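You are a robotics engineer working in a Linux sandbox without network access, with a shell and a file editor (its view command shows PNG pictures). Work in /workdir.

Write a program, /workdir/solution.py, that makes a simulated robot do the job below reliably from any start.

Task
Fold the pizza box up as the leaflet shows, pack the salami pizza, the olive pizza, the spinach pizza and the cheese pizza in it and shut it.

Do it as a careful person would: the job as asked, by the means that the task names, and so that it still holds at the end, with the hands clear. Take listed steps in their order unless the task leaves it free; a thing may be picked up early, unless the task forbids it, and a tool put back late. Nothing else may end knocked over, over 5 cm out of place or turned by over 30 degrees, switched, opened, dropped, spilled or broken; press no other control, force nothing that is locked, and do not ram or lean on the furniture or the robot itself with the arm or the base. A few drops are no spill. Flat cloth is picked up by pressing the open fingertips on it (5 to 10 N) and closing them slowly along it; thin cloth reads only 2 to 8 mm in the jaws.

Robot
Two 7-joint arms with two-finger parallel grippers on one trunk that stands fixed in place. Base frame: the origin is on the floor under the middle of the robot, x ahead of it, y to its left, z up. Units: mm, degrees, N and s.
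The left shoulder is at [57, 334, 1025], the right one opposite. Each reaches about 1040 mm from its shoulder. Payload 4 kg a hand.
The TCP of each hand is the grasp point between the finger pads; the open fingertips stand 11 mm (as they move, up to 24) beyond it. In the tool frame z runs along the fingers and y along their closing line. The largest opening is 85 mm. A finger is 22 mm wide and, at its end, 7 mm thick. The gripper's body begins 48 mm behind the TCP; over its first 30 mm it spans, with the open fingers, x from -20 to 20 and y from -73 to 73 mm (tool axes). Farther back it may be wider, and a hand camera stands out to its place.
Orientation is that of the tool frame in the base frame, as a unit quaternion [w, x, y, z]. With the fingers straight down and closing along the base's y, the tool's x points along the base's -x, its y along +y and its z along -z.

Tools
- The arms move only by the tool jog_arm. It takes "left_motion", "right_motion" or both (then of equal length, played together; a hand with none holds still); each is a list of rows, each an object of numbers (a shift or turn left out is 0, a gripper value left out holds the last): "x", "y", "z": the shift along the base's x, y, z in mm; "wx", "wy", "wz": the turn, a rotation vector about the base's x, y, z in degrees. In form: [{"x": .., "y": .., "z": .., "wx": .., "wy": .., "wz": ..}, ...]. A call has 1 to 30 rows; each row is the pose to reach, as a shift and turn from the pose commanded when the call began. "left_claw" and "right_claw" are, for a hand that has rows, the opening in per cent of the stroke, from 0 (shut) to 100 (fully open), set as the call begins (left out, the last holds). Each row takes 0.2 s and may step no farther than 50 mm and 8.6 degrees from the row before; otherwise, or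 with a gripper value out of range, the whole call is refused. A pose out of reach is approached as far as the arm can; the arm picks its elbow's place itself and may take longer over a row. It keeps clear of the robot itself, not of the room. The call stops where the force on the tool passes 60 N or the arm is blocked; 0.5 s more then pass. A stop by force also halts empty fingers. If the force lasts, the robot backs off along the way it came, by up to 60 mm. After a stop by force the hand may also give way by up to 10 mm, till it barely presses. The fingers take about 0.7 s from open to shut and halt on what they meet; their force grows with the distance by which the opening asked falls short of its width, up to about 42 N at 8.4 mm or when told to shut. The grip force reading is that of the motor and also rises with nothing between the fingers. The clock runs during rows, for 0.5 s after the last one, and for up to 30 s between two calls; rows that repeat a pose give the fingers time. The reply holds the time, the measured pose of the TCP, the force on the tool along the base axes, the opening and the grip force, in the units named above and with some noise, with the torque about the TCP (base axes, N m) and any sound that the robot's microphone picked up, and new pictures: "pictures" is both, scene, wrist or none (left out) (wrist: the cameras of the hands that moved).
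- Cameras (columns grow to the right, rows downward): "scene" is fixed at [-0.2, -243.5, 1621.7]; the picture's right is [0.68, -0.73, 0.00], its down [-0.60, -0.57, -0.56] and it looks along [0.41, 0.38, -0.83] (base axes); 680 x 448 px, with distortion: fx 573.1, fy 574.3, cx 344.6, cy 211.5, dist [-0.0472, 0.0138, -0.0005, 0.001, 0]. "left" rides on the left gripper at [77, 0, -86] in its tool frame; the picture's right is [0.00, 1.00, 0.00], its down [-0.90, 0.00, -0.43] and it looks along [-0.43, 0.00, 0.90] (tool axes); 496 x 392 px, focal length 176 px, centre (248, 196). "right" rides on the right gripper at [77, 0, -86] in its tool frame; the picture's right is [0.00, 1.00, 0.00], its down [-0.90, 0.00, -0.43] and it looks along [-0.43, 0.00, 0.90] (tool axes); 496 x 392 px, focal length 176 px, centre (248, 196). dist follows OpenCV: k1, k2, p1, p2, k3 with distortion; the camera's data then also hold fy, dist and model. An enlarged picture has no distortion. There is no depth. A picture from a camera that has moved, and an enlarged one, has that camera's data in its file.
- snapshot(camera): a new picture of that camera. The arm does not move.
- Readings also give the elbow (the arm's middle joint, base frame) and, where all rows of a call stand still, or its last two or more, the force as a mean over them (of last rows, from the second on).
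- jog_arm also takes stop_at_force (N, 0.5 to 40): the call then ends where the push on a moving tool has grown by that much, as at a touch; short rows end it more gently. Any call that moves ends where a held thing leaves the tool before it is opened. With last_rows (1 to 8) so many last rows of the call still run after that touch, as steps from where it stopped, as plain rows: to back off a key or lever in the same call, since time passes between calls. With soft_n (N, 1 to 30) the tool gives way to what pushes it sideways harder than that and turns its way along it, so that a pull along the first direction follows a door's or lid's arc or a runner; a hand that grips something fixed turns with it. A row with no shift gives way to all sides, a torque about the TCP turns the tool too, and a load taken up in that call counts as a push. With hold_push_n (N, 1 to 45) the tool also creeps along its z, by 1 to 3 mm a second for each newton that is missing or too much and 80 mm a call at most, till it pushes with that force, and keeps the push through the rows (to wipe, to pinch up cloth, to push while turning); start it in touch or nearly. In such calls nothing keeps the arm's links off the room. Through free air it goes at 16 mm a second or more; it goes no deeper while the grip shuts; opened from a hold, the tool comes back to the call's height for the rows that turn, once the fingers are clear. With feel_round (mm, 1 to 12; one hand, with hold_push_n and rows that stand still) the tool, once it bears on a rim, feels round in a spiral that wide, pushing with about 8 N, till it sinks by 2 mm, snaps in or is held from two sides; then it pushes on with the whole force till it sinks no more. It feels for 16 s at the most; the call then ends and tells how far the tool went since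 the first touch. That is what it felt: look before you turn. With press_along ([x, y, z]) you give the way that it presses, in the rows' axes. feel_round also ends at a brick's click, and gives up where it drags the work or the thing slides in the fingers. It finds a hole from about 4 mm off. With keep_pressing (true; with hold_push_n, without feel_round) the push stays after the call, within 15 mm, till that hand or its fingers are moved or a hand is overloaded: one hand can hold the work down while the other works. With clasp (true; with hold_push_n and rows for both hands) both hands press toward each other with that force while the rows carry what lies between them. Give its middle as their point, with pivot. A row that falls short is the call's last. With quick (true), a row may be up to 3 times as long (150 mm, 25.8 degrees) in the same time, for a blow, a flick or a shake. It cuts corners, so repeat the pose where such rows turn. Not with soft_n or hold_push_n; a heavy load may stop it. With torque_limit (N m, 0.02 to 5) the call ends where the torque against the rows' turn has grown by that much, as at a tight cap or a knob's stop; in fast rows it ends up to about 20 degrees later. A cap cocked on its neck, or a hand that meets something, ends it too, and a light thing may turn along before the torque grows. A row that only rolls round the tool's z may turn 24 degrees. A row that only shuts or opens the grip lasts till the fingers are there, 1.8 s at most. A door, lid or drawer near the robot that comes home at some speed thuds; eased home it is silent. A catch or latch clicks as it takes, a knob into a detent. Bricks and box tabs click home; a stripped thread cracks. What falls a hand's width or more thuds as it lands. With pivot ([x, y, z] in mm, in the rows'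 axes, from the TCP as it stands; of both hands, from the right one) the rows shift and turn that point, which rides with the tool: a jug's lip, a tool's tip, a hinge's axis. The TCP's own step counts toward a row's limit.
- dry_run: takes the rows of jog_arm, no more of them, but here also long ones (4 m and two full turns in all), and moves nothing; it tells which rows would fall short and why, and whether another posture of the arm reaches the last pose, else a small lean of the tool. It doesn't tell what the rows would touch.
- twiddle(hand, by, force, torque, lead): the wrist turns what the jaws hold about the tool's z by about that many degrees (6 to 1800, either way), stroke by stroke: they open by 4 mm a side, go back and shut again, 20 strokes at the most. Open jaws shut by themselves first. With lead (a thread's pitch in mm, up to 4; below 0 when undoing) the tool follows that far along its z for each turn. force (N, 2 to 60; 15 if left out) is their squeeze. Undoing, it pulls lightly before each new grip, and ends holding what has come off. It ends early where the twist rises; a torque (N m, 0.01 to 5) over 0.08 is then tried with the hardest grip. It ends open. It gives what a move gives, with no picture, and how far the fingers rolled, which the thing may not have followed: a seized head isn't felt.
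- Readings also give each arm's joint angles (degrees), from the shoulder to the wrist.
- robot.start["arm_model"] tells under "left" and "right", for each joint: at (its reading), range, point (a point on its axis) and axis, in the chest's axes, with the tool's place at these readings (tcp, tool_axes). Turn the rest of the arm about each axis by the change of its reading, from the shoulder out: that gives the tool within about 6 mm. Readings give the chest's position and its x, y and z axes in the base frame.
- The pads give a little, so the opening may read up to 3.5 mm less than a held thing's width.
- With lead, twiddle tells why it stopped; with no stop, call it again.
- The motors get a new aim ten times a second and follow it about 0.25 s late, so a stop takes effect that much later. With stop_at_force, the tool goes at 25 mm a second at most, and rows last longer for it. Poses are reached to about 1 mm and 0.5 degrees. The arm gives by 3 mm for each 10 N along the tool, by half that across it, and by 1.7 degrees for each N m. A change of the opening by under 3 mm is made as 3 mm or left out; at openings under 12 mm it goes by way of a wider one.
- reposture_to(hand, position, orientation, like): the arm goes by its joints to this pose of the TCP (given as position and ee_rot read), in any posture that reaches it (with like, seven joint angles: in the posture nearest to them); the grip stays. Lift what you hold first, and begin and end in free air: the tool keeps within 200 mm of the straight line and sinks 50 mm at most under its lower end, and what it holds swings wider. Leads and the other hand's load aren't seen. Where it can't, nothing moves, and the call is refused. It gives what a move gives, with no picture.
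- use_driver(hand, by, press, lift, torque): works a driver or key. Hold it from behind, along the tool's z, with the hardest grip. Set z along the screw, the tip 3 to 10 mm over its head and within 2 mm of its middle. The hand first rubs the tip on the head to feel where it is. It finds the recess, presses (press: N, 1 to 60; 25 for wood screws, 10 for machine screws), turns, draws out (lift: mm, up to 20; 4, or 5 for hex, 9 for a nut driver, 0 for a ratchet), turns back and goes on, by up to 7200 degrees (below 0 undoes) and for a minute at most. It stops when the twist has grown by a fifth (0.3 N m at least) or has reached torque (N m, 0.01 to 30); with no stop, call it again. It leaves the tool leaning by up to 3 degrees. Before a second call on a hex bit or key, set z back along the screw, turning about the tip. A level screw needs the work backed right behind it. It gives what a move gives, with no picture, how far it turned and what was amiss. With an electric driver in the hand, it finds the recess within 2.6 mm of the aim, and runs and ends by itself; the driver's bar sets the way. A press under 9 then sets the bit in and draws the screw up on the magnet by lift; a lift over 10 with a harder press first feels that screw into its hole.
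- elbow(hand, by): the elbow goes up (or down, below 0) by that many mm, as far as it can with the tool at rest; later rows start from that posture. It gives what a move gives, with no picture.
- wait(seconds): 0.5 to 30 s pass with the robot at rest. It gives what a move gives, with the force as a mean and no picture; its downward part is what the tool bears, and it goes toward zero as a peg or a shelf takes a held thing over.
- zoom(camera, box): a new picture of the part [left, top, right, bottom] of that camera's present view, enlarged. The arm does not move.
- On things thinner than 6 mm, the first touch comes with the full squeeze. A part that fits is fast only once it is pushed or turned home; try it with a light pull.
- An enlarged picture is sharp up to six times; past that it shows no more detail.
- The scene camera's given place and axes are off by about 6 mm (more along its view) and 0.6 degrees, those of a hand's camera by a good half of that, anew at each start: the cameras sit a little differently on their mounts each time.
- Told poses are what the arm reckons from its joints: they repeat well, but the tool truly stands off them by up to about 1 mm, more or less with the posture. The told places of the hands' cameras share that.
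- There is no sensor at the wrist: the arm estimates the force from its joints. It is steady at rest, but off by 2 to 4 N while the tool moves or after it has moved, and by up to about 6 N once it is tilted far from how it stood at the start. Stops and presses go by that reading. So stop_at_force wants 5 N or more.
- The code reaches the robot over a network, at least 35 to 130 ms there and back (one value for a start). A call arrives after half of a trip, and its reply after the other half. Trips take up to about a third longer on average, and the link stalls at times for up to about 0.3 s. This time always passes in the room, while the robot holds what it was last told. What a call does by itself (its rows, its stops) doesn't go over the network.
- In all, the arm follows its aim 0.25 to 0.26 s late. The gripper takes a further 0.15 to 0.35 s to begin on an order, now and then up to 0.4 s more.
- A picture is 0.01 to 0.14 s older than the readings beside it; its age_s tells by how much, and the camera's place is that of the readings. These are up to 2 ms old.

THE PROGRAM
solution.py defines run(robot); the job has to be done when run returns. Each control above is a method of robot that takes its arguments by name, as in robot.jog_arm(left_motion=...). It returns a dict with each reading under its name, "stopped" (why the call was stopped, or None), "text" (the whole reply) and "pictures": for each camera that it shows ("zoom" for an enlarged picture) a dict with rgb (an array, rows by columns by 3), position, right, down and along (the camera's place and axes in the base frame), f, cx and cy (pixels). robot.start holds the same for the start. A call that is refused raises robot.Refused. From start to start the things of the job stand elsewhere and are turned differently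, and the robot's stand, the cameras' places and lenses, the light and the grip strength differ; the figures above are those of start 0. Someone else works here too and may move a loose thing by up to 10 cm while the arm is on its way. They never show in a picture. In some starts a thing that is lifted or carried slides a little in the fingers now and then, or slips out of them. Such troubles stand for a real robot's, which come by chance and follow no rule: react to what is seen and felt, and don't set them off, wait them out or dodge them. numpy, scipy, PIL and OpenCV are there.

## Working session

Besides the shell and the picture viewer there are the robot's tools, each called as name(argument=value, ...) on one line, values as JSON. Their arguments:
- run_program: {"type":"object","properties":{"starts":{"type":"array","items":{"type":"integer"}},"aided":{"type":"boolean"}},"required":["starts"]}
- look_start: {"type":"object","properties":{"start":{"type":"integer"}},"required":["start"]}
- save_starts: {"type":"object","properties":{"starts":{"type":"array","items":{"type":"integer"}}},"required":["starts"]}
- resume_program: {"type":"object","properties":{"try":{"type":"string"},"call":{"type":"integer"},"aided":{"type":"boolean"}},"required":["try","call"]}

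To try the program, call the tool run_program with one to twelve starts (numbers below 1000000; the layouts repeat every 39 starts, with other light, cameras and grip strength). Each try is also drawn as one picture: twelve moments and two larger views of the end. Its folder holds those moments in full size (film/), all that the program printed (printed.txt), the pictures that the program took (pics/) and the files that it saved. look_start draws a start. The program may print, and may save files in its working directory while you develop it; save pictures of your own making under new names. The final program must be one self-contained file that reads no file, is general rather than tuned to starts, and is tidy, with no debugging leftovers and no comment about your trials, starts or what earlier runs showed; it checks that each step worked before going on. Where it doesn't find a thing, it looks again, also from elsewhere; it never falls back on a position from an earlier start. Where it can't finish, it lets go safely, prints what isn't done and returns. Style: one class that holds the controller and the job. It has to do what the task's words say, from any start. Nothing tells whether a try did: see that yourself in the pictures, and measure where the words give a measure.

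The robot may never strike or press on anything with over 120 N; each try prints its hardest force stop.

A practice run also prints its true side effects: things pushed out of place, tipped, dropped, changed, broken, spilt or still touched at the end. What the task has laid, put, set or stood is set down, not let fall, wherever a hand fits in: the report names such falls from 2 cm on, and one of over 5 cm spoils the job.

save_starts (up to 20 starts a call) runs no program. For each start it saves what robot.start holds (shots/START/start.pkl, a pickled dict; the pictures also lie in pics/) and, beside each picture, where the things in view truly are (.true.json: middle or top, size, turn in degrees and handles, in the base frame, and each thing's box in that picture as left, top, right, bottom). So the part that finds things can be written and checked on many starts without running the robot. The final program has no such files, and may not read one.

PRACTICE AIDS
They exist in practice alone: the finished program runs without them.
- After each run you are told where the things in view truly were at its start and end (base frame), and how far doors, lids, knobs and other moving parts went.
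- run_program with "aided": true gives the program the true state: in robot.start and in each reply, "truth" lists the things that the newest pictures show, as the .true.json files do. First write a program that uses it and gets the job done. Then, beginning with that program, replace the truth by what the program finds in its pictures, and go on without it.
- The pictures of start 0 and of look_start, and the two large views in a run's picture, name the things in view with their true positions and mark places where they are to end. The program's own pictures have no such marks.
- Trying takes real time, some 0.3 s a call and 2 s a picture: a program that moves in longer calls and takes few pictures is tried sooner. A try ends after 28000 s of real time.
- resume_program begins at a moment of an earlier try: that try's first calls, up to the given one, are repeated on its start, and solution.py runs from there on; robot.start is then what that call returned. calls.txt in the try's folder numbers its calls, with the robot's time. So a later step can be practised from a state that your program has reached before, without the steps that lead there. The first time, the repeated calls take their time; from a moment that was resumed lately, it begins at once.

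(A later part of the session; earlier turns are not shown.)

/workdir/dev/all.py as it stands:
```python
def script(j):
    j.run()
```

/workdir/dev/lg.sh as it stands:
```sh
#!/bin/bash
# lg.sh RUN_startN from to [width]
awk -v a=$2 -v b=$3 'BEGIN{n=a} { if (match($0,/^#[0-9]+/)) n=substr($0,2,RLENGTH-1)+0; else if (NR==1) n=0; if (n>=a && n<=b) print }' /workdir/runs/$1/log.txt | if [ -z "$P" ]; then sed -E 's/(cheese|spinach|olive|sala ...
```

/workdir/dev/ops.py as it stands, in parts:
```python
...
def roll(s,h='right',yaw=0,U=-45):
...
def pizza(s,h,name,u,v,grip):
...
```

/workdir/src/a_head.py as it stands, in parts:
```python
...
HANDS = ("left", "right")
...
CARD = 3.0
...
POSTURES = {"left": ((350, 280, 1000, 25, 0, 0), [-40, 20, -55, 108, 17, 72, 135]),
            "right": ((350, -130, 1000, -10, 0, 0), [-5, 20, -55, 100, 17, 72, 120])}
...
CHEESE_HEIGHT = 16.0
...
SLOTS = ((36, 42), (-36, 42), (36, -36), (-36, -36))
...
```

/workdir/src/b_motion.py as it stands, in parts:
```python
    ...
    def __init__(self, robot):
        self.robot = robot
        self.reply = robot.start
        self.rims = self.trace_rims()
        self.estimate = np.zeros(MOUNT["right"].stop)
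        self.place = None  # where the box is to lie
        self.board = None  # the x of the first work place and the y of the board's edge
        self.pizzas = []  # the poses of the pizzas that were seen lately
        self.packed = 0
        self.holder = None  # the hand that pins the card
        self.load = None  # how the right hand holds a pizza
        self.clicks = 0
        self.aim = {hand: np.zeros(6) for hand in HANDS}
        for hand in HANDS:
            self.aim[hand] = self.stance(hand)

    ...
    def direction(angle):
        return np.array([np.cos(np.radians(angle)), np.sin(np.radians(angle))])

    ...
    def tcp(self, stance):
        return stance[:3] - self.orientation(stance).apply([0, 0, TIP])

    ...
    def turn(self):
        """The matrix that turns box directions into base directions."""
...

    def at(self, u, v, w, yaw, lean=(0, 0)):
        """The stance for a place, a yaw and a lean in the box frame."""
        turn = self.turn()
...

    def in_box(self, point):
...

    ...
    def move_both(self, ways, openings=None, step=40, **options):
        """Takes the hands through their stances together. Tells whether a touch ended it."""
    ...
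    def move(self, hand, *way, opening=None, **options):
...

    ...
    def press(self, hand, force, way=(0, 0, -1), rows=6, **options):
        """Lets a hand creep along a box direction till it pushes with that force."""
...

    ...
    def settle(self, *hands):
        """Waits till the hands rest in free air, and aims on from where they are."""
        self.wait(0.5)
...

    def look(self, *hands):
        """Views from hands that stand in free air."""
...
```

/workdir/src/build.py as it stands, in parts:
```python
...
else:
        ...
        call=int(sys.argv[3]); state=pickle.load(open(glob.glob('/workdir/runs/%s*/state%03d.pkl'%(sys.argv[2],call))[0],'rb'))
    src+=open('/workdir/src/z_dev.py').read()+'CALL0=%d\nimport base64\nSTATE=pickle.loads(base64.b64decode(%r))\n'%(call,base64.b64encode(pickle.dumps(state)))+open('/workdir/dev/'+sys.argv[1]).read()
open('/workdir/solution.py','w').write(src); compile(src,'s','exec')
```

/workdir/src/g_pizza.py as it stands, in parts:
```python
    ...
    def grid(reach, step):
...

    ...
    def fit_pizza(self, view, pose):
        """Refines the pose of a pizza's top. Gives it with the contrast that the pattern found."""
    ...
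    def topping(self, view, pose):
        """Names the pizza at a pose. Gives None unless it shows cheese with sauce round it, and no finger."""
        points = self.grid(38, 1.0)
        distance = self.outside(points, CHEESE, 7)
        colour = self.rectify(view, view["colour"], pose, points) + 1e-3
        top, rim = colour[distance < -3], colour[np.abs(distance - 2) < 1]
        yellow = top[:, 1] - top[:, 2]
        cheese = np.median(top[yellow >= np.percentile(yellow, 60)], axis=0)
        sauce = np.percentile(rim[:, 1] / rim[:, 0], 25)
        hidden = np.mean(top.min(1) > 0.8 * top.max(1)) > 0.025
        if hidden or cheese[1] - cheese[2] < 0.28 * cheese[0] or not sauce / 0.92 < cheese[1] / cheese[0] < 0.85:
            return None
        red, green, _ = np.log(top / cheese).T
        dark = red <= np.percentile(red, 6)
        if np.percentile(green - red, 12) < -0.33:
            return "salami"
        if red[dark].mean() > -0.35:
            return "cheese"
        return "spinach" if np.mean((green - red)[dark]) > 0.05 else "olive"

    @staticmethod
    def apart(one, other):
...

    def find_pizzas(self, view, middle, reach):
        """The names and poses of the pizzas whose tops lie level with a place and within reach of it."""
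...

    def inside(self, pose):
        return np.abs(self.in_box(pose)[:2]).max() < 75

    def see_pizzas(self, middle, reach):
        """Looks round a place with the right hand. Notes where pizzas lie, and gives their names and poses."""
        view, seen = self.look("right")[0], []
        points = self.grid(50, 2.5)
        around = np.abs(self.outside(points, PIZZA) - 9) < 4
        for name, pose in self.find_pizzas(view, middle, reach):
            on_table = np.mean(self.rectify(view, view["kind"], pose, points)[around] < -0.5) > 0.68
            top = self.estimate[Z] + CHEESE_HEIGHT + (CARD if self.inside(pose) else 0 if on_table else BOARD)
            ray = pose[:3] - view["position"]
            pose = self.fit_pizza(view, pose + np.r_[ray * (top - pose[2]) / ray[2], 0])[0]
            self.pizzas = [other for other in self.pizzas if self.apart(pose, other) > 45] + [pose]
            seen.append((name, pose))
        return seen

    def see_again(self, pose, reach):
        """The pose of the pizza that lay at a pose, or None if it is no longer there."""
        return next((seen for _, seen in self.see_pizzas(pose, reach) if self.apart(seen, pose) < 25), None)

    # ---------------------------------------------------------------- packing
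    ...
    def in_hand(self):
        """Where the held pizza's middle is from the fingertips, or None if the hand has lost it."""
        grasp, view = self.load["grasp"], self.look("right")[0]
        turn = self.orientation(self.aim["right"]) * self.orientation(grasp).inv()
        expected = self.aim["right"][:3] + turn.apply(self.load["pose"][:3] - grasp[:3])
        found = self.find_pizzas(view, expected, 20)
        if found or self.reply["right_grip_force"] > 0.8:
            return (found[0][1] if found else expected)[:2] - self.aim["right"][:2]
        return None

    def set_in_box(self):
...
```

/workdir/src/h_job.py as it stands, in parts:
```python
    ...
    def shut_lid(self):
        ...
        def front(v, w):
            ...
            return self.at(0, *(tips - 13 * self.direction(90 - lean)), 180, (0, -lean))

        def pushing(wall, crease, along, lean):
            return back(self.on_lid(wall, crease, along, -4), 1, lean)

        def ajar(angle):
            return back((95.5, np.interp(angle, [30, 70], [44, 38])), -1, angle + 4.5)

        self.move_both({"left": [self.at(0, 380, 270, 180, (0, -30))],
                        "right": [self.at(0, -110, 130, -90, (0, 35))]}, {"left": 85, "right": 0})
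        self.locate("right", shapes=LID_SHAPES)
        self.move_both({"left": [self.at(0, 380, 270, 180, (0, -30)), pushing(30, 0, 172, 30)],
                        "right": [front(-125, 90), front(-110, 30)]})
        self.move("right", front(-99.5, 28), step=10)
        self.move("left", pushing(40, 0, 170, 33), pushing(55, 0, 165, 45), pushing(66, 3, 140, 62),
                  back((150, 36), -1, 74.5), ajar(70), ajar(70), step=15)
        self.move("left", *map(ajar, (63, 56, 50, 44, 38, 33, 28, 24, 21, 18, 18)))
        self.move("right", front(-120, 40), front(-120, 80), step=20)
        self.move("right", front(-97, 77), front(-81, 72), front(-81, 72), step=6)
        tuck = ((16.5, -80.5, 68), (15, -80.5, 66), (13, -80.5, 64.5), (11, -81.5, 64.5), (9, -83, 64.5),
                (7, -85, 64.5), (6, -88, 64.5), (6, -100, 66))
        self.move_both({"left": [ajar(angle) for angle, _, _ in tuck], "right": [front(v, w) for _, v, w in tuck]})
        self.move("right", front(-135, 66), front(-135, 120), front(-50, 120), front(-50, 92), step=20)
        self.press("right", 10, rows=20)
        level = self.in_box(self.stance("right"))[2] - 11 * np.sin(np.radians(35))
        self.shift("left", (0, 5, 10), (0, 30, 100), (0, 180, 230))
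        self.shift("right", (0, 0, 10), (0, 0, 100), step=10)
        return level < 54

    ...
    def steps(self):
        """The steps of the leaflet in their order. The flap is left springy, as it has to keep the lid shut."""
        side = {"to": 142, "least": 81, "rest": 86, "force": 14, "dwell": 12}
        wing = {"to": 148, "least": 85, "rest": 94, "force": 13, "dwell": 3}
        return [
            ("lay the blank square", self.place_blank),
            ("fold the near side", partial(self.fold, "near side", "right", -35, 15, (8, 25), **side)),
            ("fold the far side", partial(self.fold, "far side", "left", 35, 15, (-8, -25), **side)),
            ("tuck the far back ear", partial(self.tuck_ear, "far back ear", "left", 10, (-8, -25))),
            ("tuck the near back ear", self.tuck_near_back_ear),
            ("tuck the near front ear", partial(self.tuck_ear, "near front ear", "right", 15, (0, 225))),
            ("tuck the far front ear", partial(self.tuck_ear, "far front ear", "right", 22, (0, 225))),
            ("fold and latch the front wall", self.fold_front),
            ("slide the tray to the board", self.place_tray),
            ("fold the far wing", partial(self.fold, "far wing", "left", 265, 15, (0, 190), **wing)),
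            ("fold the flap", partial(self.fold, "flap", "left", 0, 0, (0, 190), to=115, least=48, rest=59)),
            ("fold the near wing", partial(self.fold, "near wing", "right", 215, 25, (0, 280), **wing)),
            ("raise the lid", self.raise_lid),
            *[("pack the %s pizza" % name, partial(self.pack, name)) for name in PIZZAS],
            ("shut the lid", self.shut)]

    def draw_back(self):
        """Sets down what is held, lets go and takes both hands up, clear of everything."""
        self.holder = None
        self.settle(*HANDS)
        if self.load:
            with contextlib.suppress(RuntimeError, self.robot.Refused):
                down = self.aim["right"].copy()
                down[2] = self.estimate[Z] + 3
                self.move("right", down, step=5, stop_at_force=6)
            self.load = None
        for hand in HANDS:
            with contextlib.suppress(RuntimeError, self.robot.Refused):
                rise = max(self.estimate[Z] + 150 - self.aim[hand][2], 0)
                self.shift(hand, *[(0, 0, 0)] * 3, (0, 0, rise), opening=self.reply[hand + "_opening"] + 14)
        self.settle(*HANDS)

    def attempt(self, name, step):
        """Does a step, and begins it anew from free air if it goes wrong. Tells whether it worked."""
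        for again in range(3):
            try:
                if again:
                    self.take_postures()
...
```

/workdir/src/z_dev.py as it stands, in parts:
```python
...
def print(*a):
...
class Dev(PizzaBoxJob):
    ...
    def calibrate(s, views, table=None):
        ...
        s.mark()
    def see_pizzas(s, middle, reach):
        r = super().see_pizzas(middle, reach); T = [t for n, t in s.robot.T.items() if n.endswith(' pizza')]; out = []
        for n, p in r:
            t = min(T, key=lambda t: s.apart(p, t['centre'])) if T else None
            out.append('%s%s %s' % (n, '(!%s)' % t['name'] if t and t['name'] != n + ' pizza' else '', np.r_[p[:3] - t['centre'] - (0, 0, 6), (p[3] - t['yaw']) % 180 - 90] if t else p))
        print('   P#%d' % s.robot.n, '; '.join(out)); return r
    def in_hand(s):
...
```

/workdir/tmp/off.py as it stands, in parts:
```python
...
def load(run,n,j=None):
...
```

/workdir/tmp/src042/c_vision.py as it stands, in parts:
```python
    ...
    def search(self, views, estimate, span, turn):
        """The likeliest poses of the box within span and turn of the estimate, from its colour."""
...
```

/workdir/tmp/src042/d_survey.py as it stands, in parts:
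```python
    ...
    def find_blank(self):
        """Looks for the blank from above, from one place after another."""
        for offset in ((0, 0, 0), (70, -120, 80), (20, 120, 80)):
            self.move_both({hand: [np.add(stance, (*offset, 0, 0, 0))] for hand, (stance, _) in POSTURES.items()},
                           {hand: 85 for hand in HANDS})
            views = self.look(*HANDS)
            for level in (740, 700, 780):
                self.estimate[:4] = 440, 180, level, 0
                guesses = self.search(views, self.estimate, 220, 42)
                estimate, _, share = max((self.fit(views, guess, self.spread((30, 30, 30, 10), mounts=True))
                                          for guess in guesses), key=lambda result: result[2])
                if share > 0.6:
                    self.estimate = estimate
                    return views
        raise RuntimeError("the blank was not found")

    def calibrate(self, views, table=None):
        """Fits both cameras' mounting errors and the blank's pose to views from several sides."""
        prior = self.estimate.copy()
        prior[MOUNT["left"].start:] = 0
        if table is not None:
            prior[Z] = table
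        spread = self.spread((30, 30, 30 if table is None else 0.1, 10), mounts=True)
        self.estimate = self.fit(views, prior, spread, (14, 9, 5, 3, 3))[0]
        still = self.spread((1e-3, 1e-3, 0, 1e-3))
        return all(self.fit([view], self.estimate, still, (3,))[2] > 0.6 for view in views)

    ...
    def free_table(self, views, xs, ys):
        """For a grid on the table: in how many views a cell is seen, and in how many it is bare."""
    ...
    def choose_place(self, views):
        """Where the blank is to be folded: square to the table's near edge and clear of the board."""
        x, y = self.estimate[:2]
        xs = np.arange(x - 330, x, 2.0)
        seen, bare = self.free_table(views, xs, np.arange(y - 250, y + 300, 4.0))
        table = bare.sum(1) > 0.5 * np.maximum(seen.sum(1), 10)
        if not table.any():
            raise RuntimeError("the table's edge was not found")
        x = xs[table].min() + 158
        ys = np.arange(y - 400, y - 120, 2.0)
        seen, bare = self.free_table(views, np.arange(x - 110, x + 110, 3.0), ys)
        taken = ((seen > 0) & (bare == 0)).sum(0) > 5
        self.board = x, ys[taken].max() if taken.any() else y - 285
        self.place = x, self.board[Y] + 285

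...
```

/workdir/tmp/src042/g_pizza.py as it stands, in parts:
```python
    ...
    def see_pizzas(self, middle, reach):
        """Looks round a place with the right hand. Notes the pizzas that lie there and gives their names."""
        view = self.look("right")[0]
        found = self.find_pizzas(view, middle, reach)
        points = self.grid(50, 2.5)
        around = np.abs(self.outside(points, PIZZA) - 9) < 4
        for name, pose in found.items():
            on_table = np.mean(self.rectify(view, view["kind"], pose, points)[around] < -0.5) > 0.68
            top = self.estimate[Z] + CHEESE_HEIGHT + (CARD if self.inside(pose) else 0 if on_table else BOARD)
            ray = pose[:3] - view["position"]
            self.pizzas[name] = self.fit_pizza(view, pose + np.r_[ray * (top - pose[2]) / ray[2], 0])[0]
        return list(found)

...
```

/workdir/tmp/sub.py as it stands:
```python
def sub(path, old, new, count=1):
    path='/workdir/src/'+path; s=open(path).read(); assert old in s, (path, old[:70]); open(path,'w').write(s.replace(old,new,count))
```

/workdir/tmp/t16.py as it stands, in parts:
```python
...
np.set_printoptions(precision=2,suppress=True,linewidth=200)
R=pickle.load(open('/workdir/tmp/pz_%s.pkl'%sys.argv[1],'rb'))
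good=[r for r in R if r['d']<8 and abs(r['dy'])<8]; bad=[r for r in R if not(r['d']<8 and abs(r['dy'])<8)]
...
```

```bash
cd /workdir && P=1 dev/lg.sh 047_start16 368 392 150; ls runs/047_start36 | grep -v "pkl"; cat runs/047_start36/printed.txt | tail -8 | cut -c1-400; python3 - <<'E'
import pickle,glob,numpy as np
a=[]
for f in glob.glob('/workdir/runs/047_start*/v*.pkl')[::2]:
    r=pickle.load(open(f,'rb')); p=r['reply']
    if p['right_opening']>15 and not r['state']['load'] and r['state']['holder']!='right': a.append(p['right_grip_force'])
print(len(a),np.percentile(a,[50,90,95,99,100]))
E
```

```text
#368 608s pick R [-42.6 -259.3 67.8 -8.2] F[-0.1] o65.5 g0 
 P#370 olive [1.2 -0.2]; salami [1.2 -1.]
#371 612s pick R [-40.3 -258.2 37.2 -8.6] F[-0.7] o65.5 g0 
 P#373 salami [1.4 -1.2]
#374 614s pick R [-40.6 -259. 31.9 -9.1] F[-0.9] o65.5 g0 
#375 616s pick R [-40.8 -259.2 11.7 -9.1] F[-1.8 0.6 1.] o65.5 g0 
#376 618s pick R [-40.5 -259.5 12.1 -9.1] F[-2.4 0.4 3.6] o45.8 g3 
#377 620s set_in_box R [-40.7 -259.5 67. -9.1] F[-1.4] o44.8 g18 
 T: salami pizza [444, -77, 814] y-99.0 t0
 T: salami pizza [444, -77, 760] y-99.0 t0
 H#379 None 0.0
#380 623s release R [-40.6 -259.4 67. -9.1] F[-1.6] o58.1 g0 
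#381 625s release R [-41.6 -259.3 133.9 -9.2] F[-0.7] o58.1 g0 
#382 628s new_in_box R [-1.1 -39.3 148.6 -90.2] F[-1.5 -1. 1.2] o0.0 g28 
 P#384 
#385 633s seek R [71.1 -234.7 170.6 -0.1] F[-1.1 0.4 1.] o0.0 g27 
 P#387 salami [-0.6 -2.2]; olive [0.2 -1.5]; spinach [0.7 -1.2]; cheese [0.2 -1.]
#388 636s pick R [-42.4 -261.1 67.4 -10.1] F[-0.7] o65.1 g0 
 P#390 olive [0.9 0.]; salami [0.4 -1.2]
#391 638s pick R [-42.3 -259.5 36.2 -10.1] F[-1.4 0.2 1.] o65.1 g0 
 P#393 salami [0.7 -1.7]
calls.txt
film
film.png
log.txt
pics
printed.txt
solution.py
Could not pack the olive pizza: the olive pizza could not be packed.
Could not pack the olive pizza: it found no way there; nothing moved.
Could not pack the olive pizza: it found no way there; nothing moved.
Not done: pack the olive pizza, pack the spinach pizza, pack the cheese pizza, shut the lid.
146 [0.1 0.1 0.1 0.2 0.2]
```

```bash
cd /workdir && cat > tmp/e1.py <<'E'
import sys; sys.path.insert(0,'/workdir/tmp')
from sub import sub
sub('d_survey.py','if share > 0.6:','if share > 0.5:')
sub('d_survey.py','(3,))[2] > 0.6 for view','(3,))[2] > 0.45 for view')
sub('d_survey.py','''        xs = np.arange(x - 330, x, 2.0)
        seen, bare = self.free_table(views, xs, np.arange(y - 250, y + 300, 4.0))
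        table = bare.sum(1) > 0.5 * np.maximum(seen.sum(1), 10)
        if not table.any():
            raise RuntimeError("the table's edge was not found")
        x = xs[table].min() + 158
''','''        xs = np.arange(x - 340, x - 60, 2.0)
        seen, bare = self.free_table(views, xs, np.arange(y - 450, y + 450, 4.0))
        table, floor = (seen > 0) & (bare == seen), bare < seen
        votes = [np.minimum(table[i:i + 6].mean(0), floor[i - 6:i].mean(0)).sum() for i in range(6, len(xs) - 6)]
        if max(votes) < 30:
            raise RuntimeError("the table's edge was not found")
        x = xs[6 + np.argmax(votes)] + 158
''')
sub('b_motion.py','''        for hand in HANDS:
            x, y, _, *angles = self.aim[hand]
            with contextlib.suppress(RuntimeError):
                self.move(hand, (min(x, 420), y, 1060, *angles), opening=85)
        for hand, (stance, joints) in POSTURES.items():
            self.reply = self.robot.reposture_to(
                hand=hand, position=self.tcp(np.array(stance, float)).tolist(), like=joints,
                orientation=np.roll(self.orientation(stance).as_quat(), 1).tolist())
            self.aim[hand] = np.array(stance, float)
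        self.settle(*HANDS)
''','''        for hand, (stance, _) in POSTURES.items():
            x, y, _, *angles = self.aim[hand]
            with contextlib.suppress(RuntimeError):
                self.move(hand, (min(x, 420), y, 1060, *angles), (*stance[:2], 1060, *stance[3:]), opening=85)
        for hand, (stance, joints) in POSTURES.items():
            with contextlib.suppress(self.robot.Refused):
                self.reply = self.robot.reposture_to(
                    hand=hand, position=self.tcp(np.array(stance, float)).tolist(), like=joints,
                    orientation=np.roll(self.orientation(stance).as_quat(), 1).tolist())
                self.aim[hand] = np.array(stance, float)
        self.settle(*HANDS)
''')
sub('g_pizza.py','''        if np.percentile(green - red, 12) < -0.33:
            return "salami"
        if red[dark].mean() > -0.35:
            return "cheese"
        return "spinach" if np.mean((green - red)[dark]) > 0.05 else "olive"
''','''        if red[dark].mean() > -0.68:
            return "salami" if np.percentile(green - red, 12) < -0.15 else "cheese"
        return "spinach" if np.mean((green - red)[dark]) > 0.1 else "olive"
''')
sub('g_pizza.py','''    def inside(self, pose):''','''    def confirm(self, view, pose):
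        """The exact pose of a pizza that is expected at a pose, or None. Glare on it does no harm."""
        fitted, contrast = self.fit_pizza(view, pose)
        return fitted if contrast > 0.12 and self.apart(fitted, pose) < 7 and abs(fitted[3] - pose[3]) < 8 else None

    def inside(self, pose):''')
sub('g_pizza.py','''    def see_pizzas(self, middle, reach):
        """Looks round a place with the right hand. Notes where pizzas lie, and gives their names and poses."""
        view, seen = self.look("right")[0], []
        points = self.grid(50, 2.5)
''','''    def see_pizzas(self, view, middle, reach):
        """Notes where pizzas lie round a place, and gives their names and poses."""
        points, seen = self.grid(50, 2.5), []
''')
sub('g_pizza.py','''        return next((seen for _, seen in self.see_pizzas(pose, reach) if self.apart(seen, pose) < 25), None)
''','''        view = self.look("right")[0]
        near = [seen for _, seen in self.see_pizzas(view, pose, reach) if self.apart(seen, pose) < 25]
        return near[0] if near else self.confirm(view, pose)
''')
sub('g_pizza.py','''        self.pizzas = []
        return [pose for _, pose in self.see_pizzas(self.at(0, 0, CARD + CHEESE_HEIGHT, 0), 130) if self.inside(pose)
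                and all(self.apart(self.in_box(pose), slot) > 20 for slot in SLOTS[:self.packed])]
''','''        view, self.pizzas = self.look("right")[0], []
        self.see_pizzas(view, self.at(0, 0, CARD + CHEESE_HEIGHT, 0), 130)
        placed = self.confirm(view, self.at(*SLOTS[self.packed], CARD + CHEESE_HEIGHT, -90)[:4])
        return [pose for pose in self.pizzas + [placed] if pose is not None and self.inside(pose)
                and all(self.apart(self.in_box(pose), slot) > 20 for slot in SLOTS[:self.packed])]
''')
sub('g_pizza.py','''            self.pizzas = []
            loose = [pizza for pizza in self.see_pizzas(place - (25, 0, 0), 220) if not self.inside(pizza[1])]
''','''            view, self.pizzas = self.look("right")[0], []
            loose = [pizza for pizza in self.see_pizzas(view, place - (25, 0, 0), 220) if not self.inside(pizza[1])]
''')
sub('g_pizza.py','''        expected = self.aim["right"][:3] + turn.apply(self.load["pose"][:3] - grasp[:3])
        found = self.find_pizzas(view, expected, 20)
        if found or self.reply["right_grip_force"] > 0.8:
            return (found[0][1] if found else expected)[:2] - self.aim["right"][:2]
        return None
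''','''        expected = np.r_[self.aim["right"][:3] + turn.apply(self.load["pose"][:3] - grasp[:3]),
                         self.load["pose"][3] + self.aim["right"][3] - grasp[3]]
        found = [pose for _, pose in self.find_pizzas(view, expected, 20)] + [self.confirm(view, expected)]
        if found[0] is None and self.reply["right_grip_force"] < 0.45:
            return None
        return (expected if found[0] is None else found[0])[:2] - self.aim["right"][:2]
''')
sub('z_dev.py','''    def see_pizzas(s, middle, reach):
        r = super().see_pizzas(middle, reach);''','''    def confirm(s, view, pose):
        r = super().confirm(view, pose); print('   C', r if r is None else r - pose, '%.2f' % s.fit_pizza(view, pose)[1]); return r
    def see_pizzas(s, view, middle, reach):
        r = super().see_pizzas(view, middle, reach);''')
sub('h_job.py','''        self.move("right", front(-120, 40), front(-120, 80), step=20)
        self.move("right", front(-97, 77), front(-81, 72), front(-81, 72), step=6)
        tuck = ((16.5, -80.5, 68), (15, -80.5, 66), (13, -80.5, 64.5), (11, -81.5, 64.5), (9, -83, 64.5),
                (7, -85, 64.5), (6, -88, 64.5), (6, -100, 66))
        self.move_both({"left": [ajar(angle) for angle, _, _ in tuck], "right": [front(v, w) for _, v, w in tuck]})
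        self.move("right", front(-135, 66), front(-135, 120), front(-50, 120), front(-50, 92), step=20)
        self.press("right", 10, rows=20)
        level = self.in_box(self.stance("right"))[2] - 11 * np.sin(np.radians(35))
''','''        self.move("right", front(-125, 40), front(-125, 97), step=20)
        self.move("right", *[front(v, w) for v, w in ((-104, 94), (-96, 87), (-90, 83), (-81, 80), (-81, 80))], step=6)
        tuck((16.5, -80.5, 75), (15, -80.5, 70), (13, -80.5, 65.5), (11, -81.5, 64.5), (9, -83, 64.5))
        tucked = self.stance("left")[2] < self.aim["left"][2] + 7
        if tucked:
            tuck((7, -85, 64.5), (6, -88, 64.5), (6, -100, 66))
        self.move("right", front(-135, 66), front(-135, 120), step=20)
        if tucked:
            self.move("right", front(-50, 120), front(-50, 92), step=20)
            self.press("right", 10, rows=20)
        level = self.in_box(self.stance("right"))[2] - 11 * np.sin(np.radians(35))
''')
sub('h_job.py','''        self.move_both({"left": [self.at(0, 380, 270, 180, (0, -30))],
                        "right": [self.at(0, -110''','''        def tuck(*stations):
            self.move_both({"left": [ajar(angle) for angle, _, _ in stations],
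                            "right": [front(v, w) for _, v, w in stations]})

        self.move_both({"left": [self.at(0, 380, 270, 180, (0, -30))],
                        "right": [self.at(0, -110''')
sub('h_job.py','''wing = {"to": 148, "least": 85, "rest": 94, "force": 13, "dwell": 3}''','''wing = {"to": 148, "least": 89, "rest": 95, "force": 13}''')
sub('h_job.py','265, 15, (0, 190), **wing)','265, 15, (0, 190), dwell=6, **wing)')
sub('h_job.py','215, 25, (0, 280), **wing)','215, 25, (0, 280), dwell=3, **wing)')
E
python3 tmp/e1.py && cat > tmp/t17.py <<'E'
import sys,re; sys.path.insert(0,'/workdir/tmp')
from off import *
for d in sorted(glob.glob('/workdir/runs/%s_*'%sys.argv[1])):
    run=d.split('/')[-1]
    m=[l for l in open(d+'/log.txt') if 'calib' in l][1]
    z=float(re.search(r'\] \[([^\]]*)\] err',m).group(1).split()[2])
    fs=sorted(glob.glob(d+'/v*.pkl'))[:6]
    L=[load(run,int(f[-7:-4])) for f in fs]; j=L[-1][0]; vs=[l[1] for l in L]
    j.calibrate(vs); ok=j.calibrate(vs,z)
    x,y=j.estimate[:2]; xs = np.arange(x - 340, x - 60, 2.0)
    seen, bare = j.free_table(vs[:2], xs, np.arange(y - 450, y + 450, 4.0))
    table, floor = (seen > 0) & (bare == seen), bare < seen
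    votes = np.array([np.minimum(table[i:i + 6].mean(0), floor[i - 6:i].mean(0)).sum() for i in range(6, len(xs) - 6)]); b=votes.argmax()
    j.choose_place(vs[:2]); B=L[-1][2]['T']['serving board']; c,s=j.direction(B['yaw'])
    print(run,ok,'edge',round(j.board[0]-158),'votes',round(votes[b]),round(votes[np.abs(np.arange(len(votes))-b)>8].max()),'board',round(j.board[1]),round(B['centre'][1]+75*abs(s)+125*abs(c)))
j,v,rec=load('047_start16',379); print(j.in_hand.__name__, j.fit_pizza(v,np.r_[j.load['pose'][:2],j.load['pose'][2]+55,j.load['pose'][3]]),j.load['pose'])
E
python3 tmp/t17.py '04[27]'
```

```text
042_start27 True edge 181 votes 145 0 board -36 -31
042_start30 True edge 329 votes 201 14 board -155 -151
042_start35 True edge 230 votes 136 12 board 53 57
042_start9 True edge 331 votes 147 16 board 42 46
047_start1 True edge 280 votes 132 8 board -62 -57
047_start10 True edge 180 votes 206 1 board -169 -168
047_start11 True edge 181 votes 96 0 board -10 0
047_start16 True edge 329 votes 207 3 board 43 47
047_start17 True edge 180 votes 170 2 board -66 -66
047_start24 True edge 231 votes 172 2 board 35 39
047_start28 True edge 230 votes 184 11 board -178 -180
047_start36 True edge 330 votes 200 1 board 38 58
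in_hand (array([448.2, -80.5, 820.4,   5.8]), np.float64(0.09418214532337221)) [445.4 -77.2 765.4  -8.2]
```

```bash
cd /workdir && python3 src/build.py all.py
```

```text
(no output)
```

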